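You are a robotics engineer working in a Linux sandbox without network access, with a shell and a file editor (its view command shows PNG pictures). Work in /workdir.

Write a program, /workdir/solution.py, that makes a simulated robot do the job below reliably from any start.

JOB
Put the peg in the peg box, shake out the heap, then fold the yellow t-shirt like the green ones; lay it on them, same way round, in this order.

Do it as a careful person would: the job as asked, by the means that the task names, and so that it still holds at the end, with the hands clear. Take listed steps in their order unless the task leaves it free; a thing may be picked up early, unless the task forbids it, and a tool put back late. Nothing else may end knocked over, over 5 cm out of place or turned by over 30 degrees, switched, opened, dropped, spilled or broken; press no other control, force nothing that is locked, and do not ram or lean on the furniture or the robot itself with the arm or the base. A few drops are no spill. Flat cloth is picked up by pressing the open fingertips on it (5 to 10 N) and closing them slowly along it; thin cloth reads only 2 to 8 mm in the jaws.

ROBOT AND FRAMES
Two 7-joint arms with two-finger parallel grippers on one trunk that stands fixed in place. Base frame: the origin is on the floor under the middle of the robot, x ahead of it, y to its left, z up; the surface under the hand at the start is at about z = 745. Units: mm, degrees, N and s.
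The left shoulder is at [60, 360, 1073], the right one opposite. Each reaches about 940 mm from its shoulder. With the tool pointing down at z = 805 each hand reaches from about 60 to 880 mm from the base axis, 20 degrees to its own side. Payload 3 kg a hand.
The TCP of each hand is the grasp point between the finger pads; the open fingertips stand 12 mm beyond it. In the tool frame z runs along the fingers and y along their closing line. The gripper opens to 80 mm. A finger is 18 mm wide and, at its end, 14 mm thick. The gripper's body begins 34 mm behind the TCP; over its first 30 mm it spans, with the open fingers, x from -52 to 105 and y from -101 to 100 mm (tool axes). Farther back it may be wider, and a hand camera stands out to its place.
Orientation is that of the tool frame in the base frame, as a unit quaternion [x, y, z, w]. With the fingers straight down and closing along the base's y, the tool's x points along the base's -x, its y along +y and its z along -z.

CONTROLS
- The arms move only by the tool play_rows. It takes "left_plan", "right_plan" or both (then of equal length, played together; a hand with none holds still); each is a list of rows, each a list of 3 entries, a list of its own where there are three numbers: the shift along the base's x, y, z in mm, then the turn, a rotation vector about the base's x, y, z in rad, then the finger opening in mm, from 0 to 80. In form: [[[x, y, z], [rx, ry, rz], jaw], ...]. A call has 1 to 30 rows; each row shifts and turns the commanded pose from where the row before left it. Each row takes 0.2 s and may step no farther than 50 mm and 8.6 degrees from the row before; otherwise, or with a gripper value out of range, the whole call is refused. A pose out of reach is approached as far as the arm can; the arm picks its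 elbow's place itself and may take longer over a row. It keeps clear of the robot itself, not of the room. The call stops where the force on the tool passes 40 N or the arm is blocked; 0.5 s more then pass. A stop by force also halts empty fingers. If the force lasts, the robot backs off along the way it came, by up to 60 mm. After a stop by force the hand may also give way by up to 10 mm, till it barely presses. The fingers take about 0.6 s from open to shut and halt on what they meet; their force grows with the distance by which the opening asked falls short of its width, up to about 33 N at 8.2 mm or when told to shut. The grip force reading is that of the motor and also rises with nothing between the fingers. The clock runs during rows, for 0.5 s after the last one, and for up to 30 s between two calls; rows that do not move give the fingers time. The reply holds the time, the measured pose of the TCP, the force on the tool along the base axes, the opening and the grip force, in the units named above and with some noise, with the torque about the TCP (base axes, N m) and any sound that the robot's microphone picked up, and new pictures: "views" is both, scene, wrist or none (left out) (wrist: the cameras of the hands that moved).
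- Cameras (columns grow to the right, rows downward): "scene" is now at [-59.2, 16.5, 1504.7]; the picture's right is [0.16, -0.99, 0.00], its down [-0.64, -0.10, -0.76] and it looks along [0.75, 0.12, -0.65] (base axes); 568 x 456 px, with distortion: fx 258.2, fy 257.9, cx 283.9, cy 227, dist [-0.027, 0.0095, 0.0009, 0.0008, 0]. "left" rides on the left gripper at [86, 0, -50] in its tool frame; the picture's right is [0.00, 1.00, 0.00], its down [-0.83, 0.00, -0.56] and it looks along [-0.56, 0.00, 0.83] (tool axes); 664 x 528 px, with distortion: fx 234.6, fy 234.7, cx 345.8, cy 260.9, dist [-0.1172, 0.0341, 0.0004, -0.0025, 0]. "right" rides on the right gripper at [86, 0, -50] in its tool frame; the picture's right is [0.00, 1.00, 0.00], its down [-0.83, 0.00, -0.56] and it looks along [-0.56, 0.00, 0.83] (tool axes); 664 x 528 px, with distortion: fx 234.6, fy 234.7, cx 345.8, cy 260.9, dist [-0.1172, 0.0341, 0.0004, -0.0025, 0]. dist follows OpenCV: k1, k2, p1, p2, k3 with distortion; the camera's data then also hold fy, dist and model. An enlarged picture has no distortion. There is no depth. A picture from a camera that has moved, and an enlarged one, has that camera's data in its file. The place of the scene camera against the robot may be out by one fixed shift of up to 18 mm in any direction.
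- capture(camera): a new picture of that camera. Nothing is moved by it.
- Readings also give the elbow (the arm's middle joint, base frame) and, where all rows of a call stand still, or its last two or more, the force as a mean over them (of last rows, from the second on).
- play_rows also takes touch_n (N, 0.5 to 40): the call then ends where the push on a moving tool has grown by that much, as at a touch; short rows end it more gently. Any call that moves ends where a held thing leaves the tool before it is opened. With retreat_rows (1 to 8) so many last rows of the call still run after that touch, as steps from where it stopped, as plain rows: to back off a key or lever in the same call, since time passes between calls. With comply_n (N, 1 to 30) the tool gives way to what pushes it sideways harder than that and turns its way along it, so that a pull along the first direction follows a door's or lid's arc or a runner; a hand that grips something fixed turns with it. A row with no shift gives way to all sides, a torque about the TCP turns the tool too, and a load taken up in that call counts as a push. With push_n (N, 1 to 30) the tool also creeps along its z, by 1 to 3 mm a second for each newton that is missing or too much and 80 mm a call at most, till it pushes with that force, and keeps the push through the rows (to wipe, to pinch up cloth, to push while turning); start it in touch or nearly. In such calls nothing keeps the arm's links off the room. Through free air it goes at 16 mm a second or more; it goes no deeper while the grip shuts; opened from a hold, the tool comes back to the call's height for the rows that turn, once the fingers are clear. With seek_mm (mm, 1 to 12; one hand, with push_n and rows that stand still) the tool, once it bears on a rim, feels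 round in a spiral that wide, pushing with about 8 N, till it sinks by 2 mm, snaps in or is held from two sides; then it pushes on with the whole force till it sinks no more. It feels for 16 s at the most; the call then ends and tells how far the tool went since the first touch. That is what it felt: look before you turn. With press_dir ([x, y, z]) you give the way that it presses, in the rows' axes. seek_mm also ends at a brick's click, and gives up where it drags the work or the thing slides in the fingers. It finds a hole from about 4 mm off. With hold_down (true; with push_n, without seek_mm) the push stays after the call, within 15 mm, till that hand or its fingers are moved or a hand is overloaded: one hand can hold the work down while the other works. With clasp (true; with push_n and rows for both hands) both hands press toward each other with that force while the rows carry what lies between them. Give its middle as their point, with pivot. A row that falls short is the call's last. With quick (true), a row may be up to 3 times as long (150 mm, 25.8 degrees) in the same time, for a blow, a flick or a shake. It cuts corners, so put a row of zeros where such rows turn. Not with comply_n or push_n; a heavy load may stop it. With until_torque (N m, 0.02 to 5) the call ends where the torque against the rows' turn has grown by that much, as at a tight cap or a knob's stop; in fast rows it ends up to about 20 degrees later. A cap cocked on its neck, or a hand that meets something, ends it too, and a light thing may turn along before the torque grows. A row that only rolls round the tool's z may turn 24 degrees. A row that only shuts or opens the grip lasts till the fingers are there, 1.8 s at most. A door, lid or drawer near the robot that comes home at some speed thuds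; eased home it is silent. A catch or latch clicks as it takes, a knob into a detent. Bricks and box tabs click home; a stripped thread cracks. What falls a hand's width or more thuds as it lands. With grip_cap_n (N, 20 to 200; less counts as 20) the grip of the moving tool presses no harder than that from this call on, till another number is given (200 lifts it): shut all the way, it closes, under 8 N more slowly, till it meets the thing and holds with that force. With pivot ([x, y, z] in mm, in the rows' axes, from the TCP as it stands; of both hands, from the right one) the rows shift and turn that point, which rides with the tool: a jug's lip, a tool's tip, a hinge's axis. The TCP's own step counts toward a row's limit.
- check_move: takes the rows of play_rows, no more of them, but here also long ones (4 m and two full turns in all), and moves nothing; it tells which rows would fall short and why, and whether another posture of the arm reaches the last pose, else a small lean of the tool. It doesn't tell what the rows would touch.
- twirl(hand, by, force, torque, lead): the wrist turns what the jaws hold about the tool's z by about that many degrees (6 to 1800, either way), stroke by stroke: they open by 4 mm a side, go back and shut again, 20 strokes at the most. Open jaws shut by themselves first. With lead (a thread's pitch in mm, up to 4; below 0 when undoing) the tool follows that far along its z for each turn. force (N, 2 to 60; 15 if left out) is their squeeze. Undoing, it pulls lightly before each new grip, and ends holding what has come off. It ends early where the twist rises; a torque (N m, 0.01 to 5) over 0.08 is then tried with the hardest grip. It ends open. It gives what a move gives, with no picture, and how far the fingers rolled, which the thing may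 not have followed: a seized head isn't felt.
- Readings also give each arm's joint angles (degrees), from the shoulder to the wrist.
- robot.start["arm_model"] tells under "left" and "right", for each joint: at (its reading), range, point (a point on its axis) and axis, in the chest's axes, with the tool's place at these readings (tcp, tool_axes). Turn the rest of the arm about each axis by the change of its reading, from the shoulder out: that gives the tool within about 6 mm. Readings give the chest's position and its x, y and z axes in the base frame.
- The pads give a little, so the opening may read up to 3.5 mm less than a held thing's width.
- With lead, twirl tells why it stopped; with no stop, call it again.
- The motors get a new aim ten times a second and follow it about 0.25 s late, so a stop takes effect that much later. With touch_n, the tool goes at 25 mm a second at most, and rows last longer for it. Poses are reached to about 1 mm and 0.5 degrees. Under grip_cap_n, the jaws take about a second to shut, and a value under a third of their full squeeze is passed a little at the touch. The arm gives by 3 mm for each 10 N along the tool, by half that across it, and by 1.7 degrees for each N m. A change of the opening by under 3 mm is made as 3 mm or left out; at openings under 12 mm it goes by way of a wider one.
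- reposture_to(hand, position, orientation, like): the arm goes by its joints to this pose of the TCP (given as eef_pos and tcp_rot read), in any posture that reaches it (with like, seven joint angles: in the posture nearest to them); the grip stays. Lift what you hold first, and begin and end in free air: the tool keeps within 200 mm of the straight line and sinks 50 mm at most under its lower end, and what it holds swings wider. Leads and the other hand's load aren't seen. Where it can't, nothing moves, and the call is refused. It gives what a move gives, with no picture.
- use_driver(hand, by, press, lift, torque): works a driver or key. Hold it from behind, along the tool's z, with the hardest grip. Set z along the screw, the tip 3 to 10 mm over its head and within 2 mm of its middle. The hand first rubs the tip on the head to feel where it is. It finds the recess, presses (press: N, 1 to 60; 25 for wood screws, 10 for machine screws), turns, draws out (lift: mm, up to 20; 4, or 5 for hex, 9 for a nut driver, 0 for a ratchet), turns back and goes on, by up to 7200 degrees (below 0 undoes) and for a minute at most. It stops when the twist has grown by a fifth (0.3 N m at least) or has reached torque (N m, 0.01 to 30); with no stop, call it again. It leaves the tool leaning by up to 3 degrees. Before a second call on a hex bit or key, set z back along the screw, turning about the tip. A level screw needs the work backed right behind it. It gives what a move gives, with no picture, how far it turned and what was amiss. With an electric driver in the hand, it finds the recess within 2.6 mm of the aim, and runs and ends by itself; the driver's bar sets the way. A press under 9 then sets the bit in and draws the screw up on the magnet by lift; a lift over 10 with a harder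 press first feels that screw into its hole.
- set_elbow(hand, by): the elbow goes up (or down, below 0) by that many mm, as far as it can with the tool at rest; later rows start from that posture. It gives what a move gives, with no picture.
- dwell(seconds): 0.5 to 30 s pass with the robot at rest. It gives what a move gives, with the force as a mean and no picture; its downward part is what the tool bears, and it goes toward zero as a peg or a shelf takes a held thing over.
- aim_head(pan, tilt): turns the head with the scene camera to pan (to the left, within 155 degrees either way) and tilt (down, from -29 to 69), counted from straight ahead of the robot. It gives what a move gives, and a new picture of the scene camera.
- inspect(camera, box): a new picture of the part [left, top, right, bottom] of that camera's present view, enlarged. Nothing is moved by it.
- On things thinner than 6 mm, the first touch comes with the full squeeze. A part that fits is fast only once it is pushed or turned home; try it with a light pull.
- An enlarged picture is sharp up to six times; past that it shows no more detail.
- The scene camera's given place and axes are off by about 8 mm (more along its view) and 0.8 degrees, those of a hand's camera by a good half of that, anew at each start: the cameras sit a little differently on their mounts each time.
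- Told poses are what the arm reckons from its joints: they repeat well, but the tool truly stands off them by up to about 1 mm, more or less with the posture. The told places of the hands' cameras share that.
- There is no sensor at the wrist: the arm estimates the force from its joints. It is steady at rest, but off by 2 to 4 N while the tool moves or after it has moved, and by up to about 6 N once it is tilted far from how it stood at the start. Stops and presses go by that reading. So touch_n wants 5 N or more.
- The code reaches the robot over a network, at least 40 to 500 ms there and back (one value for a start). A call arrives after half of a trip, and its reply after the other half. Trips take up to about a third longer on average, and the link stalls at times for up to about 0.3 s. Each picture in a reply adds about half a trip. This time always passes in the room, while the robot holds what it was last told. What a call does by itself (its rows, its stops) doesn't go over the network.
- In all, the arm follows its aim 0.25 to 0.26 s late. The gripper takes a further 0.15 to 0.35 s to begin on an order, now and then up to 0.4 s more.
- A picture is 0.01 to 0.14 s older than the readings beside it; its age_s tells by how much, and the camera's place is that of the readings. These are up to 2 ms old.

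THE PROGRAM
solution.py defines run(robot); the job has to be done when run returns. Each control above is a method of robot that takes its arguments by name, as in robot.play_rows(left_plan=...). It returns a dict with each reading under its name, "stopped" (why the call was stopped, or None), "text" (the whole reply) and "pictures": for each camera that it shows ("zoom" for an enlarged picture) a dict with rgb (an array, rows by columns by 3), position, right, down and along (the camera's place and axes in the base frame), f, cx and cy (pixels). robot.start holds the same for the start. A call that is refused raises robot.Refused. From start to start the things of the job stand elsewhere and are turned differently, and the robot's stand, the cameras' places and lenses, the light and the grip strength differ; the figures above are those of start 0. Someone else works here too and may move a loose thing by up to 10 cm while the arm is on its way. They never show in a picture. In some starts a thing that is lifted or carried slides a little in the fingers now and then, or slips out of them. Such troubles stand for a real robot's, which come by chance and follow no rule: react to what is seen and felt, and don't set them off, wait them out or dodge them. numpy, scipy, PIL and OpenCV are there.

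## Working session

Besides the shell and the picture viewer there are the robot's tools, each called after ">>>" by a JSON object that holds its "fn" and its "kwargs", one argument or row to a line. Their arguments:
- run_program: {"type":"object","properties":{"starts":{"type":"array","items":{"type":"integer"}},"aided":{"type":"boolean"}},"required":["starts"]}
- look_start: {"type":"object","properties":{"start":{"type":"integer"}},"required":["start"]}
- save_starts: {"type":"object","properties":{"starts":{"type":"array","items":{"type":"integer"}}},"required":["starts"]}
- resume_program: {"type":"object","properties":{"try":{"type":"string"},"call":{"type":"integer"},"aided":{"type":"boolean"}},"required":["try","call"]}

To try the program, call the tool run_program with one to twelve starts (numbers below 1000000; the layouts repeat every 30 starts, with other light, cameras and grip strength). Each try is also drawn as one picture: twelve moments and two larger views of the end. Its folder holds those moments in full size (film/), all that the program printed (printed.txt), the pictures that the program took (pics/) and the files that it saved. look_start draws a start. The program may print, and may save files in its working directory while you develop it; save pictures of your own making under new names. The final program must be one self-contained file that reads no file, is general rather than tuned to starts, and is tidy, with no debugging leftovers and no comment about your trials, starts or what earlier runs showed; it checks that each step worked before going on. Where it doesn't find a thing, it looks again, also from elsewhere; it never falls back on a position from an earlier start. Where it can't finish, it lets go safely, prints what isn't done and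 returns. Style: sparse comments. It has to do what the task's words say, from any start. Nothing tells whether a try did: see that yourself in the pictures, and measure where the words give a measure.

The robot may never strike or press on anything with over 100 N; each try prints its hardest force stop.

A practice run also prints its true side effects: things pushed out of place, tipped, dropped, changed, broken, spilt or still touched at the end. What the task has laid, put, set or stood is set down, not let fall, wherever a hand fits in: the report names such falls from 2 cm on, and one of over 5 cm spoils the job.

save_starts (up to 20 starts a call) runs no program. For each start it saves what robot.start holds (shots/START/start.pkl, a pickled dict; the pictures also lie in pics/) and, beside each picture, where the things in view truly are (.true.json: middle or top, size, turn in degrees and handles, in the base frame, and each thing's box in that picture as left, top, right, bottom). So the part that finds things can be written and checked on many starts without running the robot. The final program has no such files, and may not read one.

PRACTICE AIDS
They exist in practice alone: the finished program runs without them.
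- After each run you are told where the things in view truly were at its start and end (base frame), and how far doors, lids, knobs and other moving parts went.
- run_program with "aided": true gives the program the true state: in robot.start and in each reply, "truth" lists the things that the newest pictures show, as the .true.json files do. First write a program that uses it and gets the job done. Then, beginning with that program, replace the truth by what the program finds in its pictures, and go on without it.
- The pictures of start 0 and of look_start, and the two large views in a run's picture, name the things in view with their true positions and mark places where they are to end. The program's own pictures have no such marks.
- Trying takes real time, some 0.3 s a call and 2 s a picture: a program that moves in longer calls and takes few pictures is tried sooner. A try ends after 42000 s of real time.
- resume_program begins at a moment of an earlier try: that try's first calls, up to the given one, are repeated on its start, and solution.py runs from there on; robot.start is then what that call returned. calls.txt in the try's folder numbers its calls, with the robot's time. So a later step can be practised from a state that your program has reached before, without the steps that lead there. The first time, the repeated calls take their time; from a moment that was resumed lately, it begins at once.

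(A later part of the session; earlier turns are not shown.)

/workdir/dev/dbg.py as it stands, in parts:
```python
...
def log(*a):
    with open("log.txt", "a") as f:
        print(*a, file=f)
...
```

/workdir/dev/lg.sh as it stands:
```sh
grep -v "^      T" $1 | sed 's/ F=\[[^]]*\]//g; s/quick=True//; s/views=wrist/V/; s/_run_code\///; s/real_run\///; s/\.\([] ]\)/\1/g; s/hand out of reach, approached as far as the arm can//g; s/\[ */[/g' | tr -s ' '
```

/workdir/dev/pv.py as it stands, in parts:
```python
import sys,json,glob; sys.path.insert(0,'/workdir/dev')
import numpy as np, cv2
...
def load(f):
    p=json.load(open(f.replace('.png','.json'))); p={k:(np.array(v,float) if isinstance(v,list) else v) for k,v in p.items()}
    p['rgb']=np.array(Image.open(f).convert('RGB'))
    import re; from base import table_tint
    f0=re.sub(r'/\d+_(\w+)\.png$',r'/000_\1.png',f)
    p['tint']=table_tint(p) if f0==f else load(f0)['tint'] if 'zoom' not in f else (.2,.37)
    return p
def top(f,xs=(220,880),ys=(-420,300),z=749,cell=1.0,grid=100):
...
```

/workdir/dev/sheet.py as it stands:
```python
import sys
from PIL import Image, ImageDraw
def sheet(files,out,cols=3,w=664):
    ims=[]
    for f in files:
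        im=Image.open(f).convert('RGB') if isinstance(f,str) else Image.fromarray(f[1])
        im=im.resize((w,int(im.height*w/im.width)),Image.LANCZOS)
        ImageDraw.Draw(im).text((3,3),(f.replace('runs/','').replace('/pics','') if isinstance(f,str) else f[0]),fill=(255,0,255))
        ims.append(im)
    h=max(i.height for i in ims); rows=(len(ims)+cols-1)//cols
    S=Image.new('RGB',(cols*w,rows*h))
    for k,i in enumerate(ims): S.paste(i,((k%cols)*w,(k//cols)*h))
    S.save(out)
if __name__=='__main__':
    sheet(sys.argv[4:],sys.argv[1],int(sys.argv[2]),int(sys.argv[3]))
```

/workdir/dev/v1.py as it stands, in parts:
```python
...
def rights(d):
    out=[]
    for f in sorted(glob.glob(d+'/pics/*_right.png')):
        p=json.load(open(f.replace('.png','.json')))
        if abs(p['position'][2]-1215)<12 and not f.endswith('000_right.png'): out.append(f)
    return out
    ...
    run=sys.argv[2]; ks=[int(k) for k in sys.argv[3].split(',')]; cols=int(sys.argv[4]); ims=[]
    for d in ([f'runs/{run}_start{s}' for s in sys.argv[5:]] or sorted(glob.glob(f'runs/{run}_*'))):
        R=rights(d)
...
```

>>> {"fn": "run_program", "kwargs": {
  "starts": [290,300,302,304,305,309,310,314,315,325,326,329],
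  "aided": true
}}

```text
start 290: the program ran to its end; ended at 152 s after 49 calls; force stops 0; side effects: none; picture: runs/031_start290/film.png
truly, at the start (base frame, mm): peg middle [641.0, 203.0, 763.0], turned 26.0 degrees; peg pot top [644.0, 68.0, 759.0], turned -93.0 degrees; yellow t-shirt middle [771.0, -561.0, 777.0], its own corners (two of the hem, then the upper outer ends) [[692.0, -558.0, 746.0], [765.0, -557.0, 746.0], [811.0, -664.0, 746.0], [724.0, -479.0, 746.0]], the middle of its top edge [852.0, -591.0, 750.0], 21% lying open; folded green t-shirt middle [405.0, 186.0, 776.0], turned -85.0 degrees; folded green t-shirt middle [417.0, 193.0, 755.0], turned -88.0 degrees; peg box middle [644.0, 68.0, 777.0], turned -93.0 degrees; small board middle [647.0, 116.0, 750.0], turned -93.0 degrees
truly, at the end (base frame, mm): peg middle [646.0, 66.0, 767.0], turned -50.0 degrees; peg pot top [644.0, 68.0, 759.0], turned -93.0 degrees; yellow t-shirt middle [513.0, -188.0, 750.0], its own corners (two of the hem, then the upper outer ends) [[739.0, -138.0, 758.0], [724.0, -318.0, 756.0], [405.0, -380.0, 765.0], [406.0, -192.0, 778.0]], the middle of its top edge [316.0, -141.0, 747.0], 71% lying open; folded green t-shirt middle [405.0, 186.0, 776.0], turned -85.0 degrees; folded green t-shirt middle [417.0, 193.0, 755.0], turned -88.0 degrees; red-checked towel middle [770.0, 336.0, 771.0], its own corners [[755.0, 316.0, 746.0], [873.0, 299.0, 752.0], [746.0, 293.0, 794.0], [638.0, 304.0, 754.0]], 16% lying open; small board middle [647.0, 116.0, 750.0], turned -93.0 degrees; peg box middle [644.0, 68.0, 777.0], turned -93.0 degrees
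Not done: fold the t-shirt, lay it on the green ones (time cap folded).

start 300: the program ran to its end; ended at 328 s after 83 calls; force stops 0; side effects: none; picture: runs/031_start300/film.png
truly, at the start (base frame, mm): peg middle [657.0, 488.0, 763.0], turned 9.0 degrees; peg pot top [685.0, 367.0, 759.0], turned -90.0 degrees; yellow t-shirt middle [844.0, -253.0, 777.0], its own corners (two of the hem, then the upper outer ends) [[767.0, -232.0, 746.0], [839.0, -248.0, 746.0], [859.0, -363.0, 746.0], [817.0, -163.0, 746.0]], the middle of its top edge [916.0, -302.0, 750.0], 20% lying open; folded green t-shirt middle [444.0, 469.0, 776.0], turned -80.0 degrees; peg box middle [685.0, 367.0, 777.0], turned -90.0 degrees; folded green t-shirt middle [455.0, 481.0, 755.0], turned -82.0 degrees; small board middle [685.0, 415.0, 750.0], turned -90.0 degrees
truly, at the end (base frame, mm): peg middle [657.0, 488.0, 763.0], turned 9.0 degrees; peg pot top [685.0, 367.0, 759.0], turned -90.0 degrees; yellow t-shirt middle [643.0, -42.0, 752.0], its own corners (two of the hem, then the upper outer ends) [[729.0, 214.0, 748.0], [522.0, -7.0, 759.0], [730.0, -308.0, 756.0], [489.0, 104.0, 751.0]], the middle of its top edge [540.0, -156.0, 747.0], 53% lying open; folded green t-shirt middle [444.0, 469.0, 776.0], turned -80.0 degrees; folded green t-shirt middle [455.0, 481.0, 755.0], turned -82.0 degrees; peg box middle [685.0, 367.0, 777.0], turned -90.0 degrees; small board middle [685.0, 415.0, 750.0], turned -90.0 degrees
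Not done: shake out the heap, fold the t-shirt, lay it on the green ones (done).

start 302: the program ran to its end; ended at 323 s after 83 calls; force stops 0; side effects: none; picture: runs/031_start302/film.png
truly, at the start (base frame, mm): peg middle [652.0, 407.0, 763.0], turned 66.0 degrees; peg pot top [635.0, 267.0, 759.0], turned -90.0 degrees; yellow t-shirt middle [779.0, -361.0, 777.0], its own corners (two of the hem, then the upper outer ends) [[701.0, -372.0, 746.0], [772.0, -358.0, 746.0], [837.0, -456.0, 746.0], [718.0, -289.0, 746.0]], the middle of its top edge [865.0, -377.0, 750.0], 21% lying open; peg box middle [635.0, 267.0, 777.0], turned -90.0 degrees; small board middle [635.0, 315.0, 750.0], turned -90.0 degrees; folded green t-shirt middle [370.0, 368.0, 776.0], turned -87.0 degrees; folded green t-shirt middle [381.0, 374.0, 755.0], turned -90.0 degrees; red-checked towel middle [770.0, 536.0, 771.0], its own corners [[755.0, 516.0, 746.0], [872.0, 499.0, 752.0], [746.0, 493.0, 794.0], [638.0, 504.0, 754.0]], 16% lying open
truly, at the end (base frame, mm): peg middle [652.0, 407.0, 763.0], turned 66.0 degrees; peg pot top [635.0, 267.0, 759.0], turned -90.0 degrees; yellow t-shirt middle [632.0, -91.0, 751.0], its own corners (two of the hem, then the upper outer ends) [[734.0, -362.0, 749.0], [531.0, -134.0, 762.0], [734.0, 156.0, 763.0], [440.0, -206.0, 750.0]], the middle of its top edge [534.0, 39.0, 747.0], 63% lying open; folded green t-shirt middle [370.0, 368.0, 776.0], turned -87.0 degrees; peg box middle [635.0, 267.0, 777.0], turned -90.0 degrees; folded green t-shirt middle [381.0, 374.0, 755.0], turned -90.0 degrees; small board middle [635.0, 315.0, 750.0], turned -90.0 degrees; red-checked towel middle [770.0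, 536.0, 771.0], its own corners [[755.0, 516.0, 746.0], [872.0, 499.0, 752.0], [746.0, 493.0, 794.0], [638.0, 504.0, 754.0]], 16% lying open
Not done: shake out the heap, fold the t-shirt, lay it on the green ones (done).

start 304: the program ran to its end; ended at 318 s after 84 calls; force stops 0; side effects: none; picture: runs/031_start304/film.png
truly, at the start (base frame, mm): peg middle [615.0, 491.0, 763.0], turned -174.0 degrees; peg pot top [684.0, 405.0, 759.0], turned -18.0 degrees; yellow t-shirt middle [798.0, -276.0, 777.0], its own corners (two of the hem, then the upper outer ends) [[719.0, -278.0, 746.0], [792.0, -272.0, 746.0], [845.0, -376.0, 746.0], [746.0, -197.0, 746.0]], the middle of its top edge [881.0, -301.0, 750.0], 20% lying open; folded green t-shirt middle [389.0, 461.0, 776.0], turned -88.0 degrees; folded green t-shirt middle [399.0, 465.0, 755.0], turned -91.0 degrees; small board middle [635.0, 415.0, 750.0], turned -90.0 degrees; peg box middle [684.0, 405.0, 777.0], turned -18.0 degrees
truly, at the end (base frame, mm): peg middle [615.0, 491.0, 763.0], turned -174.0 degrees; peg pot top [684.0, 405.0, 759.0], turned -18.0 degrees; yellow t-shirt middle [625.0, -47.0, 751.0], its own corners (two of the hem, then the upper outer ends) [[736.0, -301.0, 750.0], [517.0, -96.0, 765.0], [733.0, 209.0, 761.0], [443.0, -173.0, 749.0]], the middle of its top edge [526.0, 79.0, 747.0], 60% lying open; folded green t-shirt middle [389.0, 461.0, 776.0], turned -88.0 degrees; small board middle [635.0, 415.0, 750.0], turned -90.0 degrees; peg box middle [684.0, 405.0, 777.0], turned -18.0 degrees; folded green t-shirt middle [399.0, 465.0, 755.0], turned -91.0 degrees; red-checked towel middle [770.0, 636.0, 771.0], its own corners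 [[755.0, 616.0, 746.0], [873.0, 599.0, 752.0], [746.0, 593.0, 794.0], [638.0, 604.0, 754.0]], 16% lying open
Not done: shake out the heap, fold the t-shirt, lay it on the green ones (done).

start 305: the program ran to its end; ended at 322 s after 99 calls; force stops 1, the hardest at 43 N; side effects: none; picture: runs/031_start305/film.png
truly, at the start (base frame, mm): peg middle [684.0, 222.0, 763.0], turned 166.0 degrees; yellow t-shirt middle [802.0, -498.0, 777.0], its own corners (two of the hem, then the upper outer ends) [[726.0, -520.0, 746.0], [795.0, -496.0, 746.0], [872.0, -584.0, 746.0], [732.0, -435.0, 746.0]], the middle of its top edge [889.0, -502.0, 750.0], 21% lying open; folded green t-shirt middle [442.0, 209.0, 776.0], turned -86.0 degrees; folded green t-shirt middle [454.0, 216.0, 755.0], turned -88.0 degrees; peg box middle [685.0, 117.0, 777.0], turned -90.0 degrees; small board middle [685.0, 165.0, 750.0], turned -90.0 degrees
truly, at the end (base frame, mm): peg middle [684.0, 222.0, 763.0], turned 166.0 degrees; peg pot top [685.0, 117.0, 759.0], turned -90.0 degrees; yellow t-shirt middle [524.0, -316.0, 776.0], its own corners (two of the hem, then the upper outer ends) [[546.0, -408.0, 747.0], [477.0, -314.0, 746.0], [464.0, -248.0, 782.0], [488.0, -271.0, 746.0]], the middle of its top edge [523.0, -268.0, 803.0], 19% lying open; folded green t-shirt middle [442.0, 209.0, 776.0], turned -86.0 degrees; folded green t-shirt middle [454.0, 216.0, 755.0], turned -88.0 degrees; small board middle [685.0, 165.0, 750.0], turned -90.0 degrees; red-checked towel middle [820.0, 386.0, 771.0], its own corners [[805.0, 366.0, 746.0], [923.0, 349.0, 752.0], [796.0, 343.0, 794.0], [688.0, 354.0, 754.0]], 16% lying open; peg box middle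 [685.0, 117.0, 777.0], turned -90.0 degrees
Not done: shake out the heap, fold the t-shirt, lay it on the green ones (done).

start 309: the program ran to its end; ended at 330 s after 89 calls; force stops 0; side effects: none; picture: runs/031_start309/film.png
truly, at the start (base frame, mm): peg middle [650.0, 216.0, 763.0], turned 92.0 degrees; peg pot top [635.0, 67.0, 759.0], turned -90.0 degrees; yellow t-shirt middle [673.0, -548.0, 777.0], its own corners (two of the hem, then the upper outer ends) [[595.0, -563.0, 746.0], [666.0, -546.0, 746.0], [735.0, -640.0, 746.0], [609.0, -479.0, 746.0]], the middle of its top edge [759.0, -560.0, 750.0], 21% lying open; folded green t-shirt middle [407.0, 144.0, 776.0], turned -92.0 degrees; folded green t-shirt middle [417.0, 145.0, 755.0], turned -95.0 degrees; peg box middle [635.0, 67.0, 777.0], turned -90.0 degrees; small board middle [635.0, 115.0, 750.0], turned -90.0 degrees
truly, at the end (base frame, mm): peg middle [650.0, 216.0, 763.0], turned 92.0 degrees; peg pot top [635.0, 67.0, 759.0], turned -90.0 degrees; yellow t-shirt middle [637.0, -297.0, 750.0], its own corners (two of the hem, then the upper outer ends) [[746.0, -565.0, 756.0], [579.0, -341.0, 746.0], [748.0, -47.0, 757.0], [432.0, -411.0, 750.0]], the middle of its top edge [530.0, -166.0, 747.0], 70% lying open; red-checked towel middle [770.0, 336.0, 771.0], its own corners [[755.0, 316.0, 746.0], [873.0, 299.0, 752.0], [746.0, 293.0, 794.0], [638.0, 304.0, 754.0]], 16% lying open; folded green t-shirt middle [407.0, 144.0, 776.0], turned -92.0 degrees; folded green t-shirt middle [417.0, 145.0, 755.0], turned -95.0 degrees; small board middle [635.0, 115.0, 750.0], turned -90.0 degrees; peg box middle [635.0, 67.0, 777.0], turned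 -90.0 degrees
Not done: shake out the heap, fold the t-shirt, lay it on the green ones (done).

start 310: the program ran to its end; ended at 315 s after 79 calls; force stops 0; side effects: none; picture: runs/031_start310/film.png
truly, at the start (base frame, mm): peg middle [632.0, 413.0, 763.0], turned -156.0 degrees; peg pot top [667.0, 315.0, 759.0], turned 84.0 degrees; yellow t-shirt middle [723.0, -326.0, 777.0], its own corners (two of the hem, then the upper outer ends) [[652.0, -362.0, 746.0], [716.0, -325.0, 746.0], [808.0, -397.0, 746.0], [642.0, -277.0, 746.0]], the middle of its top edge [809.0, -313.0, 750.0], 21% lying open; peg box middle [667.0, 315.0, 777.0], turned 84.0 degrees; small board middle [661.0, 310.0, 750.0], turned -80.0 degrees; folded green t-shirt middle [412.0, 355.0, 776.0], turned -82.0 degrees; folded green t-shirt middle [423.0, 365.0, 755.0], turned -85.0 degrees
truly, at the end (base frame, mm): peg middle [632.0, 413.0, 763.0], turned -156.0 degrees; peg pot top [667.0, 315.0, 759.0], turned 84.0 degrees; yellow t-shirt middle [620.0, -102.0, 754.0], its own corners (two of the hem, then the upper outer ends) [[521.0, -143.0, 746.0], [718.0, -343.0, 757.0], [437.0, -230.0, 747.0], [737.0, 145.0, 758.0]], the middle of its top edge [515.0, 21.0, 747.0], 60% lying open; folded green t-shirt middle [412.0, 355.0, 776.0], turned -82.0 degrees; folded green t-shirt middle [423.0, 365.0, 755.0], turned -85.0 degrees; peg box middle [667.0, 315.0, 777.0], turned 84.0 degrees; small board middle [661.0, 310.0, 750.0], turned -80.0 degrees; red-checked towel middle [770.0, 536.0, 771.0], its own corners [[755.0, 516.0, 746.0], [872.0, 499.0, 752.0], [746.0, 493.0, 794.0], [638.0, 504.0, 754.0]], 16% lying open
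Not done: shake out the heap, fold the t-shirt, lay it on the green ones (done).

start 314: the program ran to its end; ended at 386 s after 93 calls; force stops 0; side effects: none; picture: runs/031_start314/film.png
truly, at the start (base frame, mm): peg middle [597.0, 519.0, 763.0], turned 123.0 degrees; peg pot top [631.0, 367.0, 759.0], turned -90.0 degrees; yellow t-shirt middle [765.0, -211.0, 777.0], its own corners (two of the hem, then the upper outer ends) [[686.0, -208.0, 746.0], [759.0, -207.0, 746.0], [804.0, -314.0, 746.0], [718.0, -129.0, 746.0]], the middle of its top edge [846.0, -242.0, 750.0], 21% lying open; peg box middle [631.0, 367.0, 777.0], turned -90.0 degrees; folded green t-shirt middle [393.0, 455.0, 776.0], turned -88.0 degrees; small board middle [631.0, 415.0, 750.0], turned -90.0 degrees; folded green t-shirt middle [403.0, 460.0, 755.0], turned -90.0 degrees
truly, at the end (base frame, mm): peg middle [597.0, 519.0, 763.0], turned 123.0 degrees; peg pot top [631.0, 367.0, 759.0], turned -90.0 degrees; yellow t-shirt middle [622.0, -50.0, 752.0], its own corners (two of the hem, then the upper outer ends) [[516.0, -99.0, 759.0], [730.0, -299.0, 754.0], [430.0, -168.0, 746.0], [734.0, 201.0, 761.0]], the middle of its top edge [520.0, 80.0, 747.0], 63% lying open; peg box middle [631.0, 367.0, 777.0], turned -90.0 degrees; folded green t-shirt middle [393.0, 455.0, 776.0], turned -88.0 degrees; small board middle [631.0, 415.0, 750.0], turned -90.0 degrees; folded green t-shirt middle [403.0, 460.0, 755.0], turned -90.0 degrees; red-checked towel middle [770.0, 636.0, 771.0], its own corners [[755.0, 616.0, 746.0], [873.0, 599.0, 752.0], [746.0, 593.0, 794.0], [638.0, 604.0, 754.0]], 16% lying open
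Not done: shake out the heap, fold the t-shirt, lay it on the green ones (done).

start 315: the program ran to its end; ended at 322 s after 75 calls; force stops 0; side effects: none; picture: runs/031_start315/film.png
truly, at the start (base frame, mm): peg middle [678.0, 449.0, 763.0], turned 109.0 degrees; peg pot top [679.0, 318.0, 759.0], turned -94.0 degrees; yellow t-shirt middle [799.0, -305.0, 777.0], its own corners (two of the hem, then the upper outer ends) [[722.0, -323.0, 746.0], [792.0, -303.0, 746.0], [865.0, -394.0, 746.0], [732.0, -239.0, 746.0]], the middle of its top edge [886.0, -313.0, 750.0], 20% lying open; peg box middle [679.0, 318.0, 777.0], turned -94.0 degrees; small board middle [682.0, 366.0, 750.0], turned -94.0 degrees; folded green t-shirt middle [444.0, 441.0, 776.0], turned -93.0 degrees; folded green t-shirt middle [454.0, 441.0, 755.0], turned -96.0 degrees
truly, at the end (base frame, mm): peg middle [678.0, 449.0, 763.0], turned 109.0 degrees; peg pot top [679.0, 318.0, 759.0], turned -94.0 degrees; yellow t-shirt middle [623.0, -78.0, 753.0], its own corners (two of the hem, then the upper outer ends) [[617.0, -131.0, 747.0], [726.0, -325.0, 754.0], [422.0, -183.0, 754.0], [716.0, 155.0, 759.0]], the middle of its top edge [528.0, 58.0, 747.0], 64% lying open; folded green t-shirt middle [444.0, 441.0, 776.0], turned -93.0 degrees; folded green t-shirt middle [454.0, 441.0, 755.0], turned -96.0 degrees; peg box middle [679.0, 318.0, 777.0], turned -94.0 degrees; small board middle [682.0, 366.0, 750.0], turned -94.0 degrees; red-checked towel middle [820.0, 586.0, 771.0], its own corners [[805.0, 566.0, 746.0], [922.0, 549.0, 752.0], [796.0, 543.0, 794.0], [688.0, 554.0, 754.0]], 16% lying open
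Not done: shake out the heap, fold the t-shirt, lay it on the green ones (done).

start 325: the program ran to its end; ended at 323 s after 88 calls; force stops 0; side effects: none; picture: runs/031_start325/film.png
truly, at the start (base frame, mm): peg middle [662.0, 220.0, 763.0], turned -169.0 degrees; peg pot top [685.0, 117.0, 759.0], turned -90.0 degrees; yellow t-shirt middle [797.0, -488.0, 777.0], its own corners (two of the hem, then the upper outer ends) [[723.0, -519.0, 746.0], [789.0, -487.0, 746.0], [876.0, -565.0, 746.0], [720.0, -434.0, 746.0]], the middle of its top edge [883.0, -482.0, 750.0], 21% lying open; peg box middle [685.0, 117.0, 777.0], turned -90.0 degrees; small board middle [685.0, 165.0, 750.0], turned -90.0 degrees; folded green t-shirt middle [455.0, 183.0, 776.0], turned -92.0 degrees; folded green t-shirt middle [465.0, 183.0, 755.0], turned -95.0 degrees
truly, at the end (base frame, mm): peg middle [662.0, 220.0, 763.0], turned -169.0 degrees; peg pot top [685.0, 117.0, 759.0], turned -90.0 degrees; yellow t-shirt middle [482.0, 7.0, 769.0], its own corners (two of the hem, then the upper outer ends) [[542.0, 57.0, 746.0], [488.0, 195.0, 809.0], [572.0, -10.0, 746.0], [413.0, -147.0, 746.0]], the middle of its top edge [563.0, -135.0, 746.0], 39% lying open; folded green t-shirt middle [455.0, 183.0, 776.0], turned -92.0 degrees; folded green t-shirt middle [465.0, 183.0, 755.0], turned -95.0 degrees; small board middle [685.0, 165.0, 750.0], turned -90.0 degrees; red-checked towel middle [820.0, 386.0, 771.0], its own corners [[805.0, 366.0, 746.0], [923.0, 349.0, 752.0], [796.0, 343.0, 794.0], [688.0, 354.0, 754.0]], 16% lying open; peg box middle [685.0, 117.0, 777.0], turned -90.0 degrees
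Not done: shake out the heap, fold the t-shirt, lay it on the green ones (done).

start 326: the program ran to its end; ended at 317 s after 77 calls; force stops 0; side effects: none; picture: runs/031_start326/film.png
truly, at the start (base frame, mm): peg middle [703.0, 455.0, 759.0], turned 129.0 degrees; peg pot top [753.0, 268.0, 759.0], turned -89.0 degrees; yellow t-shirt middle [814.0, -335.0, 777.0], its own corners (two of the hem, then the upper outer ends) [[736.0, -349.0, 746.0], [807.0, -332.0, 746.0], [874.0, -428.0, 746.0], [751.0, -265.0, 746.0]], the middle of its top edge [900.0, -348.0, 750.0], 20% lying open; folded green t-shirt middle [497.0, 334.0, 776.0], turned -94.0 degrees; folded green t-shirt middle [507.0, 333.0, 755.0], turned -96.0 degrees; peg box middle [753.0, 268.0, 777.0], turned -89.0 degrees; small board middle [752.0, 316.0, 750.0], turned -89.0 degrees
truly, at the end (base frame, mm): peg middle [703.0, 455.0, 759.0], turned 129.0 degrees; peg pot top [753.0, 268.0, 759.0], turned -89.0 degrees; yellow t-shirt middle [639.0, -78.0, 753.0], its own corners (two of the hem, then the upper outer ends) [[549.0, -159.0, 748.0], [742.0, -335.0, 747.0], [448.0, -169.0, 750.0], [702.0, 161.0, 748.0]], the middle of its top edge [567.0, 65.0, 747.0], 59% lying open; folded green t-shirt middle [497.0, 334.0, 776.0], turned -94.0 degrees; folded green t-shirt middle [507.0, 333.0, 755.0], turned -96.0 degrees; peg box middle [753.0, 268.0, 777.0], turned -89.0 degrees; small board middle [752.0, 316.0, 750.0], turned -89.0 degrees
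Not done: shake out the heap, fold the t-shirt, lay it on the green ones (done).

start 329: the program ran to its end; ended at 331 s after 81 calls; force stops 0; side effects: none; picture: runs/031_start329/film.png
truly, at the start (base frame, mm): peg middle [603.0, 392.0, 760.0], turned 109.0 degrees; peg pot top [710.0, 327.0, 758.0], turned 119.0 degrees; yellow t-shirt middle [721.0, -379.0, 777.0], its own corners (two of the hem, then the upper outer ends) [[645.0, -356.0, 746.0], [716.0, -373.0, 746.0], [733.0, -489.0, 746.0], [696.0, -288.0, 746.0]], the middle of its top edge [792.0, -429.0, 750.0], 20% lying open; folded green t-shirt middle [401.0, 297.0, 776.0], turned -77.0 degrees; folded green t-shirt middle [411.0, 310.0, 755.0], turned -79.0 degrees; small board middle [648.0, 267.0, 750.0], turned -82.0 degrees; peg box middle [713.0, 327.0, 776.0], turned 119.0 degrees
truly, at the end (base frame, mm): peg middle [603.0, 392.0, 760.0], turned 109.0 degrees; peg pot top [710.0, 327.0, 758.0], turned 119.0 degrees; yellow t-shirt middle [624.0, -147.0, 752.0], its own corners (two of the hem, then the upper outer ends) [[515.0, -194.0, 760.0], [725.0, -389.0, 747.0], [444.0, -269.0, 748.0], [733.0, 105.0, 761.0]], the middle of its top edge [527.0, -21.0, 749.0], 61% lying open; folded green t-shirt middle [401.0, 297.0, 776.0], turned -77.0 degrees; folded green t-shirt middle [411.0, 310.0, 755.0], turned -79.0 degrees; peg box middle [713.0, 327.0, 776.0], turned 119.0 degrees; small board middle [648.0, 267.0, 750.0], turned -82.0 degrees; red-checked towel middle [770.0, 486.0, 771.0], its own corners [[755.0, 466.0, 746.0], [872.0, 449.0, 752.0], [746.0, 443.0, 794.0], [638.0, 454.0, 754.0]], 16% lying open
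Not done: shake out the heap, fold the t-shirt, lay it on the green ones (done).
```

```bash
cd /workdir; cat > dev/st3.py <<'E'
import sys,glob,re,ast,numpy as np
N=['H1','H2','S1','S2','N']
for pat in sys.argv[1:]:
  for f in sorted(glob.glob(f'runs/{pat}*/log.txt')):
    L=open(f).read().split('\n'); T=None; cur=[]; k=0; print(f[5:17])
    for l in L:
        if l.startswith('      T'): T=np.array(ast.literal_eval(re.search(r'\[\[.*?\]\]',l).group(0)))
        if l.startswith('NOTE trial'): w=l.split(); cur.append(w[2][0]+w[5])
        if l.startswith('   PP') and 'None' in l: cur.append('NOPOSE')
        if l.startswith('#') and re.search(r'(draw_out\w*|lowest|by_tips|heap)/pinch\]',l):
            for h,x,y,z,o in re.findall(r'\| (\w) \[ *(-?\d+)\.? +(-?\d+)\.?\] ([\d.]+) o=([\d.]+)',l):
                if float(o)<25:
                    d=np.linalg.norm(T[:,:2]-[int(x),int(y)],axis=1); i=np.argsort(d)
                    cur.append(f"{h}:{N[i[0]]}@{d[i[0]]:.0f}"+(f"+{N[i[1]]}@{d[i[1]]:.0f}" if d[i[1]]<45 else "")+f"/{o}")
        if l.startswith('#') and 'TEXT' in l and 'peg' not in l: cur.append('{'+re.search(r'\[([\w/]*)\]',l).group(1).split('/',2)[-1]+' '+l.split('TEXT')[1][3:75]+'}')
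        if l.startswith('NOTE span'): cur.append('<%.0f>'%float(l.split()[3]))
        if l.startswith('NOTE state'):
            w=l.split(); k+=1
            print('  ',k,' '.join(cur),f"=> {w[2]} A={float(w[3])/1000:.0f} {w[4][0]} c={w[5]} h={w[6]}")
            cur=[]
E
python3 dev/st3.py 031 | cut -c1-420
```

```text
031_start290
   1  => None A=34 F c=8.0 h=28.5
   2 l:S2@12/3.6 r:H2@17/2.7 => tip A=92 F c=1.9 h=17.8
   3  => shoulders A=142 F c=1.9 h=1.3
031_start300
   1  => None A=36 F c=12.0 h=33.1
   2 r0 l:N@55/5.0 r:H2@17/3.2 <375> l:S2@10/2.9 <471> => left A=97 F c=1.0 h=18.2
   3 r1 r:S1@23/3.6 l:H1@15/4.0 <489> => left A=100 F c=0.7 h=12.6
   4 r0 l:H2@77/4.0 r:S1@14/3.2 <426> l:H1@16+S2@41/3.2 <475> => left A=58 F c=5.1 h=17.0
   5 f1 l:H1@21/3.6 r:S1@12/4.0 <482> => right A=78 F c=1.2 h=14.2
   6 r0 l:H1@118/4.0 r:S1@13/4.3 <393> l:H1@16/4.0 <485> => left A=78 F c=1.8 h=14.7
031_start302
   1  => None A=36 F c=8.0 h=25.5
   2 r1 l:S2@32/3.6 r:H2@18/2.3 <461> => right A=89 F c=1.6 h=15.8
   3 r0 l:N@81/3.3 r:H1@18/3.3 <436> => right A=87 F c=7.7 h=18.4
   4 f1 r:H1@15/3.3 l:S1@38/4.3 <464> => left A=69 F c=6.0 h=13.2
   5 f0 l:N@50/3.6 r:H1@18/4.0 <468> => right A=80 F c=7.5 h=17.1
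   6 f1 r:H1@18/3.3 l:S1@9/4.3 <478> => left A=72 F c=4.8 h=13.6
   7 f0 l:N@44/7.3 r:H1@18/3.3 <478> => right A=82 F c=4.2 h=13.0
   8 f1 r:H1@14/3.6 l:S1@9/3.6 <492> => left A=92 F c=1.0 h=17.9
031_start304
   1  => None A=34 F c=12.8 h=31.9
   2 r1 r:H2@99/4.2 l:S2@17+N@28/3.5 <268> r:H2@19/4.2 <473> => right A=90 F c=0.9 h=17.2
   3 r0 r:H2@107/6.1 l:S2@16/4.2 <373> r:H2@17/3.0 <466> => right A=92 F c=1.1 h=18.1
   4 r1 l:H1@81/4.0 r:H1@17/3.8 <444> => right A=78 F c=7.7 h=19.8
   5 f0 r:H1@18/3.5 l:S1@14/3.8 <484> => left A=92 F c=1.4 h=18.5
   6 r1 l:N@67/3.4 r:H1@16/3.8 <440> => right A=73 F c=7.2 h=20.1
   7 f0 r:H1@14/3.4 l:S1@13/4.2 <480> => left A=88 F c=1.3 h=17.9
031_start305
   1  => None A=37 F c=8.0 h=26.4
   2 r1 r:H2@118/6.2 NOPOSE NOPOSE NOPOSE => None A=35 F c=3.6 h=15.2
   3 r0 {draw_out/pinch stopped in row 4 (right hand): the force on the tool passed its limit at} => None A=35 F c=5.4 h=17.5
   4 r1 r:H2@40/6.2 => None A=44 F c=3.9 h=13.8
   5 r0 r:H1@61/3.5 {take_lowest/look left hand out of reach, approached as far as the arm can: row 8 (row 8: } l:S1@10/3.5 <344> {take_lowest/trail left hand out of reach, approached as far as the arm can: row 3 (row 3: } => None A=53 F c=5.4 h=14.2
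   6 r1 NOPOSE => None A=53 F c=5.2 h=14.1
   7 r0 r:H1@77/7.0 {take_lowest/look left hand out of reach, approached as far as the arm can: row 8 (row 8: } l:S1@12/3.5 <383> {take_lowest/trail left hand out of reach, approached as far as the arm can: row 3 (row 3: } => None A=49 F c=2.3 h=13.7
   8 r1 NOPOSE => None A=49 F c=2.3 h=13.8
   9 r0 r:H1@46/7.0 {take_lowest/look left hand out of reach, approached as far as the arm can: row 8 (row 8: } l:S1@12/3.5 <431> {take_lowest/trail left hand out of reach, approached as far as the arm can: row 5 (row 5: } => None A=35 F c=6.8 h=19.1
   10 r1 r:H1@72/2.3 {take_lowest/look left hand out of reach, approached as far as the arm can: row 9 (row 9: } l:N@76/3.5 <417> {take_lowest/trail left hand out of reach, approached as far as the arm can: row 5 (row 5: } => None A=26 F c=19.8 h=49.1
031_start309
   1  => None A=33 F c=8.3 h=28.0
   2 r1 NOPOSE => None A=34 F c=7.3 h=26.5
   3 r0 NOPOSE => None A=34 F c=7.4 h=26.8
   4 r1 r:H2@79/7.2 {draw_out/pinch stopped in row 5 (right hand): the held thing left the tool; the command} r:H2@78/7.7 => None A=35 F c=4.6 h=21.3
   5 r0 NOPOSE => None A=35 F c=4.6 h=21.3
   6 r1 NOPOSE => None A=35 F c=4.5 h=21.2
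   7 r0 {draw_out left hand out of reach, approached as far as the arm can: row 12 (row 12} NOPOSE => None A=35 F c=4.6 h=21.3
   8 r1 {draw_out left hand out of reach, approached as far as the arm can: row 12 (row 12} NOPOSE => None A=35 F c=4.6 h=21.3
   9 r0 NOPOSE => None A=35 F c=4.6 h=21.2
   10 r1 NOPOSE => None A=35 F c=4.6 h=21.3
   11 r0 {draw_out/pinch stopped in row 3 (right hand): the held thing left the tool; the command} r:H1@45/7.7 l:S1@13/4.3 <360> r:H1@15/3.8 <480> => right A=97 T c=2.6 h=16.7
   12 r1 l:N@80/4.1 r:H1@18/3.8 <447> => right A=80 F c=6.3 h=16.5
   13 f0 r:H1@15/4.1 l:S1@6/4.1 <481> => left A=61 F c=7.7 h=17.3
   14 f1 l:S1@7/4.1 r:H1@17/3.8 <497> => right A=101 T c=1.3 h=12.6
031_start310
   1  => None A=34 F c=8.1 h=25.3
   2 r0 r:H2@80/3.0 l:S2@19/6.8 <309> r:H1@96/8.7 <332> l:S1@20+N@41/6.8 <364> r:H1@68/7.6 <357> => right A=52 F c=9.6 h=16.2
   3 f1 r:H2@90/3.4 l:N@15/4.2 <398> r:H2@30/4.2 <419> l:S2@12/3.4 <458> => left A=95 F c=1.5 h=10.9
   4 r0 r:H2@105/2.7 l:S2@15/3.8 <397> r:H2@16/3.0 <450> => right A=89 F c=1.7 h=15.8
031_start314
   1  => None A=34 F c=13.3 h=32.7
   2 r1 l:N@48/5.9 r:H2@17/4.1 <396> l:S2@15/3.3 <468> => left A=95 F c=0.7 h=18.3
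   3 r0 l:N@78/3.7 r:H2@20/3.0 <438> => right A=85 F c=7.6 h=17.6
   4 f1 r:H2@12/3.3 l:S2@74/8.5 <466> => left A=81 F c=1.9 h=12.8
   5 r0 l:S1@87/7.8 r:H1@20/3.7 <460> => right A=88 F c=4.2 h=13.2
   6 f1 r:H1@16/3.3 l:S1@15/3.3 <490> => left A=94 F c=0.8 h=17.6
   7 r0 r:H1@155/3.7 l:S1@41/3.3 <421> r:H2@15/4.1 <396> l:S2@13/4.1 <472> => left A=93 F c=1.7 h=18.1
031_start315
   1  => None A=36 F c=8.8 h=25.1
   2 r1 r:H2@108/8.0 l:S2@16/3.8 <219> r:H2@15/3.2 <481> => right A=97 F c=1.1 h=19.4
   3 r0 l:S2@105/9.0 r:H2@16/3.2 <450> => right A=85 F c=4.2 h=13.1
   4 f1 r:H2@4/3.5 l:S2@80/8.6 <465> => left A=87 F c=7.2 h=14.8
   5 f0 l:N@89/4.8 r:H2@16/4.2 <427> l:S2@35/5.4 <443> => left A=82 F c=6.7 h=14.1
   6 f1 l:S2@27+N@41/2.6 r:H2@12/9.0 <460> => right A=96 F c=1.2 h=18.7
031_start325
   1  => None A=32 F c=9.0 h=29.0
   2 r0 l:H1@25+S1@41/3.9 r:H2@33/3.6 <318> l:S2@43/7.0 <432> r:H2@12/8.2 <422> l:S2@16/3.4 <448> => left A=95 F c=1.1 h=16.9
   3 r1 r:H1@105/2.7 l:S2@15/3.4 <383> r:H2@16/3.4 <490> => right A=104 F c=1.1 h=11.5
   4 r0 r:S1@91/3.9 l:H1@18/4.0 <457> => left A=83 F c=4.8 h=13.9
   5 f1 NOPOSE => None A=83 F c=4.7 h=13.9
   6 r0 r:H2@82/8.4 l:H2@20/3.6 <424> r:S2@87/8.5 <459> {draw_out/spread stopped in row 4 (right hand): the held thing left the tool; the command} => right A=67 F c=4.1 h=20.0
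031_start326
   1  => None A=39 F c=8.3 h=25.4
   2 r1 l:H2@61/4.4 r:S1@28/4.4 <402> l:H1@20/4.1 <439> => left A=76 F c=6.6 h=12.7
   3 f0 l:H1@18/3.7 r:S1@13/4.1 <421> l:H1@19/3.7 <465> => left A=80 F c=1.5 h=13.8
   4 r1 l:S2@19/3.3 r:H2@36/4.4 <455> => right A=86 F c=1.2 h=16.3
   5 r0 l:N@75/3.7 r:H2@15/3.0 <440> => right A=86 F c=8.1 h=18.4
   6 f1 r:H2@12/2.6 l:S2@61/7.4 <471> => left A=87 F c=2.8 h=15.2
031_start329
   1  => None A=39 F c=9.2 h=28.8
   2 r0 l:N@68/8.7 r:H2@16/3.3 <378> l:S2@16/3.6 <471> => left A=95 F c=1.1 h=18.9
   3 r1 l:N@191/4.8 r:S1@14/3.3 <301> l:H1@13+S2@40/4.8 <465> => left A=83 F c=3.2 h=14.5
   4 r0 r:H2@172/8.7 {take_lowest/trail stopped in row 4 (right hand): the held thing left the tool; the command} => None A=83 F c=4.0 h=13.6
   5 r1 r:H2@175/8.4 l:S2@14/3.6 <269> r:H2@11/3.6 <451> => right A=66 F c=5.0 h=16.3
   6 f0 r:H2@4/2.7 l:S2@13/3.6 <480> => left A=90 F c=2.7 h=16.8
```

```bash
cd /workdir; sh dev/lg.sh runs/031_start305/log.txt | sed 's/do_job\///; s/trial\///' | cut -c1-250 | awk 'NR>=4 && NR<=32 || NR>=50 && NR<=75'; echo; sh dev/lg.sh runs/031_start325/log.txt | grep -B3 -A3 "None" | grep -A3 -B3 "PP" | cut -c1-200 | head -20; sh dev/lg.sh runs/031_start309/log.txt | grep -E "PP|area" | head -14
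```

```text
#3 +8 t=5.6 [view_pile/look] V rows=4 | l [584 218] 1072.4 o=80.0 q=[14, 9, -1, 104, 4, 83, 12] | r [519 -390] 1035.5 o=80.0 q=[4, -12, -8, 138, -2, 54, -47]
NOTE area 280.0 58.0 [590.0, -301.0] [315.0, -220.0] [440.9, 209.8] 181.9 221.4
#4 +12 t=9.0 [view_cloth/look] V rows=6 | l [520 389] 1034.1 o=80.0 q=[6, -12, -9, 138, -3, 53, -46] | r [780 -487] 1051.6 o=80.0 q=[-1, 40, -12, 61, 4, 83, -12]
#5 +15 t=11.8 [view_cloth/tidy] reposture_to hand=right position=[780.0, -486.8, 1051.6] orientation=[0.001, 0.999, -0.017, -0.045] like=[-30.884999999999998, 40.9, 22.0, 61.1, 0.0, 83.4, -12.1]
#6 +92 t=16.2 [open_heap] rows=10 | r [804 -500] 815.3 o=4.3 q=[-27, 59, 24, 68, -25, 57, -89]
#7 +218 t=22.0 [open_heap/trail] rows=25 | r [580 -490] 785.5 o=4.3 q=[-25, 28, 9, 128, -11, 23, 48]
#8 +255 t=24.0 [open_heap/put_down/let_go] rows=4 | r [580 -490] 863.1 o=36.3 q=[-26, 17, 12, 130, -6, 32, 45]
#9 +263 t=26.1 [view_cloth/look] V rows=7 | l [520 390] 1035.0 o=80.0 q=[6, -12, -10, 137, -2, 54, -47] | r [657 -301] 1141.4 o=80.0 q=[-17, 21, 28, 78, -7, 98, 11]
NOTE state None 37072.0 False 8.0 26.4 0
NOTE trial random right var 1
#10 +265 t=28.4 [draw_out] rows=5 | l [470 390] 1005.1 o=80.0 q=[5, -18, -10, 149, -4, 49, -46] | r [604 -492] 885.9 o=80.0 q=[-27, 18, 13, 125, -6, 36, 37]
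 PP r [604 -492] 133 [0 0] -> (757.7, 0, [0, 0])
#11 +275 t=32.4 [draw_out/pinch] rows=14 | r [604 -493] 772.8 o=39.8 q=[-50, 39, 34, 120, -42, 31, -118]
#12 +410 t=40.5 [draw_out/pinch] rows=8 | r [604 -493] 765.1 o=6.2 q=[-50, 40, 33, 120, -43, 31, -118]
#13 +507 t=46.6 [draw_out/take_lowest/trail] rows=26 | r [448 -630] 831.9 o=5.1 q=[-74, 18, 35, 141, -23, 26, -98]
#14 +556 t=49.6 [draw_out/take_lowest/look] V rows=10 | l [490 -223] 1052.2 o=80.0 q=[44, 40, 18, 62, -18, 85, -18]
 PP l [513 -436] -111 [0 0] -> None
#15 +586 t=51.3 [draw_out/take_lowest/look] V rows=3 | l [490 -224] 1052.1 o=80.0 q=[44, 40, 18, 62, -18, 84, -18]
 PP l [508 -450] -110 [0 0] -> None
#16 +616 t=53.0 [draw_out/take_lowest/look] V rows=3 | l [490 -224] 1052.2 o=80.0 q=[44, 40, 18, 62, -18, 85, -18]
 PP l [503 -463] -110 [0 0] -> None
#17 +638 t=54.3 [put_down] rows=1 | r [470 -630] 816.9 o=5.1 q=[-69, 22, 32, 137, -28, 25, -92]
#18 +664 t=56.3 [put_down/let_go] rows=4 | r [470 -630] 894.9 o=35.9 q=[-77, 9, 42, 139, -12, 34, -104]
#19 +673 t=59.3 [view_cloth/look] V rows=10 | l [520 390] 1035.0 o=80.0 q=[4, -12, -8, 138, -2, 54, -47] | r [643 -220] 1141.7 o=80.0 q=[-28, 28, 54, 79, -15, 99, 25]
#20 +674 t=61.6 [view_cloth/tidy] reposture_to hand=right position=[642.8, -220.4, 1141.7] orientation=[0.001, 0.989, -0.002, -0.147] like=[-1.1600000000000001, 28.0, 22.0, 79.6, 0.0, 99.2, 25.2]
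NOTE state None 35356.0 False 3.6 15.2 3
NOTE trial random right var 0
#21 +676 t=63.8 [draw_out] rows=6 | l [470 390] 1004.3 o=80.0 q=[3, -18, -8, 149, -3, 49, -46] | r [486 -558] 885.5 o=80.0 q=[-30, 5, 5, 143, 0, 31, -21]
 PP r [486 -559] 176 [0 0] -> (756.7, -10, [0, 0])
 PP r [438 -658] 24 [0 0] -> (757.7, 0, [0, 0])
#34 +1241 t=108.7 [draw_out/pinch] rows=4 | r [438 -658] 772.9 o=40.2 q=[-145, -61, 114, 132, 81, 53, -112]
#35 +1282 t=112.6 [draw_out/pinch] rows=8 | r [438 -658] 761.4 o=3.5 q=[-146, -62, 115, 131, 83, 53, -112]
#36 +1354 t=118.8 [draw_out/take_lowest/trail] rows=27 | r [451 -631] 836.8 o=3.1 q=[-137, -48, 107, 136, 67, 49, -159]
#37 +1390 t=122.2 [draw_out/take_lowest/look] V rows=10 | l [486 -138] 1045.1 o=80.0 q=[9, 32, 53, 89, -32, 77, -6] TEXT ['left : row 8 (row 8: the arm would meet the other arm; short by 11.0 mm and 1.0 degrees)']
 PP l [501 -299] -73 [0 0] -> (758.3, 0, [1, -4])
#38 +1425 t=125.8 [draw_out/take_lowest/pinch] rows=7 | l [502 -296] 774.4 o=40.2 q=[29, 81, 55, 52, -60, 65, 1]
#39 +1520 t=135.8 [draw_out/take_lowest/pinch] rows=8 | l [499 -299] 759.4 o=3.5 q=[31, 83, 54, 51, -60, 63, 1]
NOTE span left 344.1
#40 +1542 t=137.8 [draw_out/let_go] rows=4 | r [450 -659] 914.4 o=40.2 q=[-133, -45, 95, 134, 57, 57, -156]
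#41 +1556 t=138.9 [draw_out] rows=2 | r [470 -660] 1004.9 o=40.2 q=[-129, -51, 82, 127, 54, 72, -118]
#42 +1571 t=140.5 [draw_out/take_lowest/trail] rows=23 | l [506 -304] 973.9 o=3.5 q=[23, 64, 63, 61, -58, 70, 2] TEXT ['left : row 3 (row 3: the arm would meet the other arm; short by 9.0 mm and 1.0 degrees)']
#43 +1585 t=142.0 [put_down] rows=4 | l [507 -304] 817.0 o=3.5 q=[31, 78, 56, 50, -60, 68, 0]
#44 +1605 t=144.4 [put_down/let_go] rows=4 | l [506 -304] 894.1 o=35.5 q=[30, 71, 57, 52, -56, 73, 0]
#45 +1609 t=147.6 [view_cloth/look] V rows=11 | l [520 391] 1035.8 o=80.0 q=[-100, 53, 108, 133, -51, 76, -10] | r [642 -218] 1142.4 o=80.0 q=[-116, -61, 81, 75, 57, 119, -19]
#46 +1612 t=152.5 [view_cloth/tidy] reposture_to hand=left position=[519.8, 391.0, 1035.8] orientation=[0.382, 0.924, 0.0, 0.0] like=[-8.430000000000007, 53.1, 0.0, 133.8, 0.0, 76.3, -10.2]
#47 +1613 t=153.5 [view_cloth/tidy] reposture_to hand=right position=[642.9, -219.8, 1142.9] orientation=[-0.001, 0.99, 0.0, -0.143] like=[-65.625, -61.3, 22.0, 75.7, 0.0, 119.7, -19.5]
NOTE state None 52800.0 False 5.4 14.2 0
NOTE trial random left var 1
#48 +1616 t=157.0 [draw_out] rows=11 | l [550 -402] 885.2 o=80.0 q=[52, 71, 8, 49, -16, 13, -105] | r [470 -660] 1005.1 o=80.0 q=[-128, -46, 83, 127, 50, 69, -116]
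 PP l [552 -403] -171 [0 0] -> None
#49 +1619 t=160.7 [view_cloth/look] V rows=13 | l [520 390] 1035.3 o=80.0 q=[-6, -12, 2, 138, 0, 54, -48] | r [643 -219] 1141.5 o=80.0 q=[-116, -58, 84, 75, 55, 118, -18]
#50 +1620 t=162.0 [view_cloth/tidy] reposture_to hand=right position=[642.6, -218.8, 1141.5] orientation=[-0.001, 0.989, 0.0, -0.147] like=[-62.959999999999994, -58.8, 22.0, 75.6, 0.0, 118.3, -18.4]
NOTE state None 52788.0 False 5.2 14.1 1
NOTE trial random right var 0
#51 +1622 t=165.1 [draw_out] rows=7 | l [470 391] 1004.3 o=80.0 q=[-6, -18, 2, 149, 0, 49, -50] | r [455 -593] 885.3 o=80.0 q=[-124, -42, 97, 140, 58, 51, -157]

NOTE state None 31988.0 False 9.0 29.0 0
NOTE trial random left var 0
#10 +262 t=28.1 [do_job/trial/draw_out] rows=9 | l [577 -307] 886.4 o=80.0 q=[47, 63, 8, 51, -10, 50, 27] | r [470 -658] 1004.8 o=80.0 q=[-42, -2, 6, 131, 0, 50, -81]
 PP l [577 -307] -29 [0 0] -> (760.3, -180, [21, -12])
--
NOTE state left 82544.0 False 4.8 13.9 0
NOTE trial follow left var 1
#68 +2422 t=248.4 [do_job/trial/draw_out] rows=7 | l [724 -10] 886.9 o=80.0 q=[18, 51, 16, 68, -14, 61, -70] | r [470 -658] 1005.4 o=79.6 q=[-29, -2, -6, 131, 0, 50, -80]
 PP l [723 -11] -106 [0 0] -> None
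#69 +2425 t=251.8 [do_job/trial/view_cloth/look] V rows=9 | l [520 390] 1033.7 o=80.0 q=[-7, -12, 3, 138, 1, 54, -49] | r [642 -220] 1140.9 o=79.6 q=[-1, 19, 17, 80, -1, 97, 15]
NOTE state None 82568.0 False 4.7 13.9 1
NOTE trial random right var 0
#70 +2426 t=254.0 [do_job/trial/draw_out] rows=4 | l [470 389] 1004.4 o=80.0 q=[-7, -18, 3, 149, 1, 49, -50] | r [527 -279] 886.0 o=79.6 q=[-6, 6, 15, 142, -3, 31, -11]
 PP r [527 -278] 24 [0 0] -> (756.7, 0, [0, 0])
--
#86 +2912 t=319.8 [do_job/trial/view_cloth/look] V rows=8 | l [520 389] 1036.0 o=79.5 q=[-19, -12, 15, 138, 4, 54, -52] | r [643 -220] 1142.4 o=80.0 q=[-9, 21, 27, 79, -4, 97, 17]
#87 +2914 t=322.4 [do_job/trial/view_cloth/tidy] reposture_to hand=left position=[520.1, 389.2, 1036.0] orientation=[0.384, 0.923, -0.001, 0.002] like=[-6.394999999999998, -12.9, 0.0, 138.1, 0.0, 54.4
NOTE area 232.0 10.0 [590.0, -349.0] [315.0, -268.0] [407.0, 144.0] 178.0 220.0
 PP l [627 -311] -156 [0 0] -> None
 PP l [616 -349] -183 [0 0] -> None
 PP r [562 -434] 154 [0 0] -> (756.7, 0, [0, 0])
 PP l [450 -455] -171 [0 0] -> None
 PP l [438 -463] -176 [0 0] -> None
 PP l [421 -526] -157 [0 0] -> None
 PP l [453 -570] -156 [0 0] -> None
 PP l [414 -479] -179 [0 0] -> None
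 PP l [414 -482] -178 [0 0] -> None
 PP r [445 -592] 140 [0 0] -> (756.7, 0, [0, 0])
 PP l [397 -324] -69 [0 0] -> (757.7, 0, [0, 0])
 PP r [540 -228] 114 [0 0] -> (757.7, 0, [0, 0])
 PP l [594 -123] -71 [0 0] -> (757.7, 0, [0, 0])
```

```bash
cd /workdir; cat dev/pv.py; cat > dev/v9.py <<'E'
import sys,glob; sys.path.insert(0,'/workdir/dev')
from pv import *
# out cols run:start:from:count  -- the state views (right hand, 470 high)
ims=[]
for a in sys.argv[3:]:
    run,s,k,n=a.split(':'); d=f'runs/{run}_start{s}'
    F=[f for f in sorted(glob.glob(d+'/pics/*_right.png'))[1:] if abs(json.load(open(f.replace('.png','.json')))['position'][2]-1215)<12]
    for i,f in list(enumerate(F))[int(k)-1:][:int(n)]:
        y=int(load(f)['position'][1]); im=top(f,(340,820),(y-330,y+330),cell=1.5)
        ims.append(im)
c=int(sys.argv[2]); sheet(ims,sys.argv[1],c,1760//c)
E
python3 dev/v9.py out/a.png 4 031:302:3:6 031:300:4:3 031:309:12:2 031:315:3:3 031:329:3:1 031:329:5:1
```

```text
import sys,json,glob; sys.path.insert(0,'/workdir/dev')
import numpy as np, cv2
from PIL import Image
from sheet import sheet
from base import project
def load(f):
    p=json.load(open(f.replace('.png','.json'))); p={k:(np.array(v,float) if isinstance(v,list) else v) for k,v in p.items()}
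    p['rgb']=np.array(Image.open(f).convert('RGB'))
    import re; from base import table_tint
    f0=re.sub(r'/\d+_(\w+)\.png$',r'/000_\1.png',f)
    p['tint']=table_tint(p) if f0==f else load(f0)['tint'] if 'zoom' not in f else (.2,.37)
    return p
def top(f,xs=(220,880),ys=(-420,300),z=749,cell=1.0,grid=100):
    p=load(f) if isinstance(f,str) else f
    x,y=np.meshgrid(np.arange(xs[1],xs[0],-cell),np.arange(ys[1],ys[0],-cell),indexing='ij')
    uv=project(p,np.stack([x,y,x*0+z],-1)).astype(np.float32)
    im=cv2.remap(p['rgb'],uv[...,0],uv[...,1],cv2.INTER_CUBIC)
    for gx in range(0,1200,grid):
        for gy in range(-900,900,grid):
            cv2.drawMarker(im,(int((ys[1]-gy)/cell),int((xs[1]-gx)/cell)),(0,0,255),cv2.MARKER_CROSS,5)
        cv2.putText(im,str(gx),(0,int((xs[1]-gx)/cell)),0,.4,(0,0,255))
    for gy in range(-900,900,grid): cv2.putText(im,str(gy),(int((ys[1]-gy)/cell)-10,im.shape[0]-3),0,.4,(0,0,255))
    return (f.replace('runs/','').replace('/pics','') if isinstance(f,str) else '',im)
```

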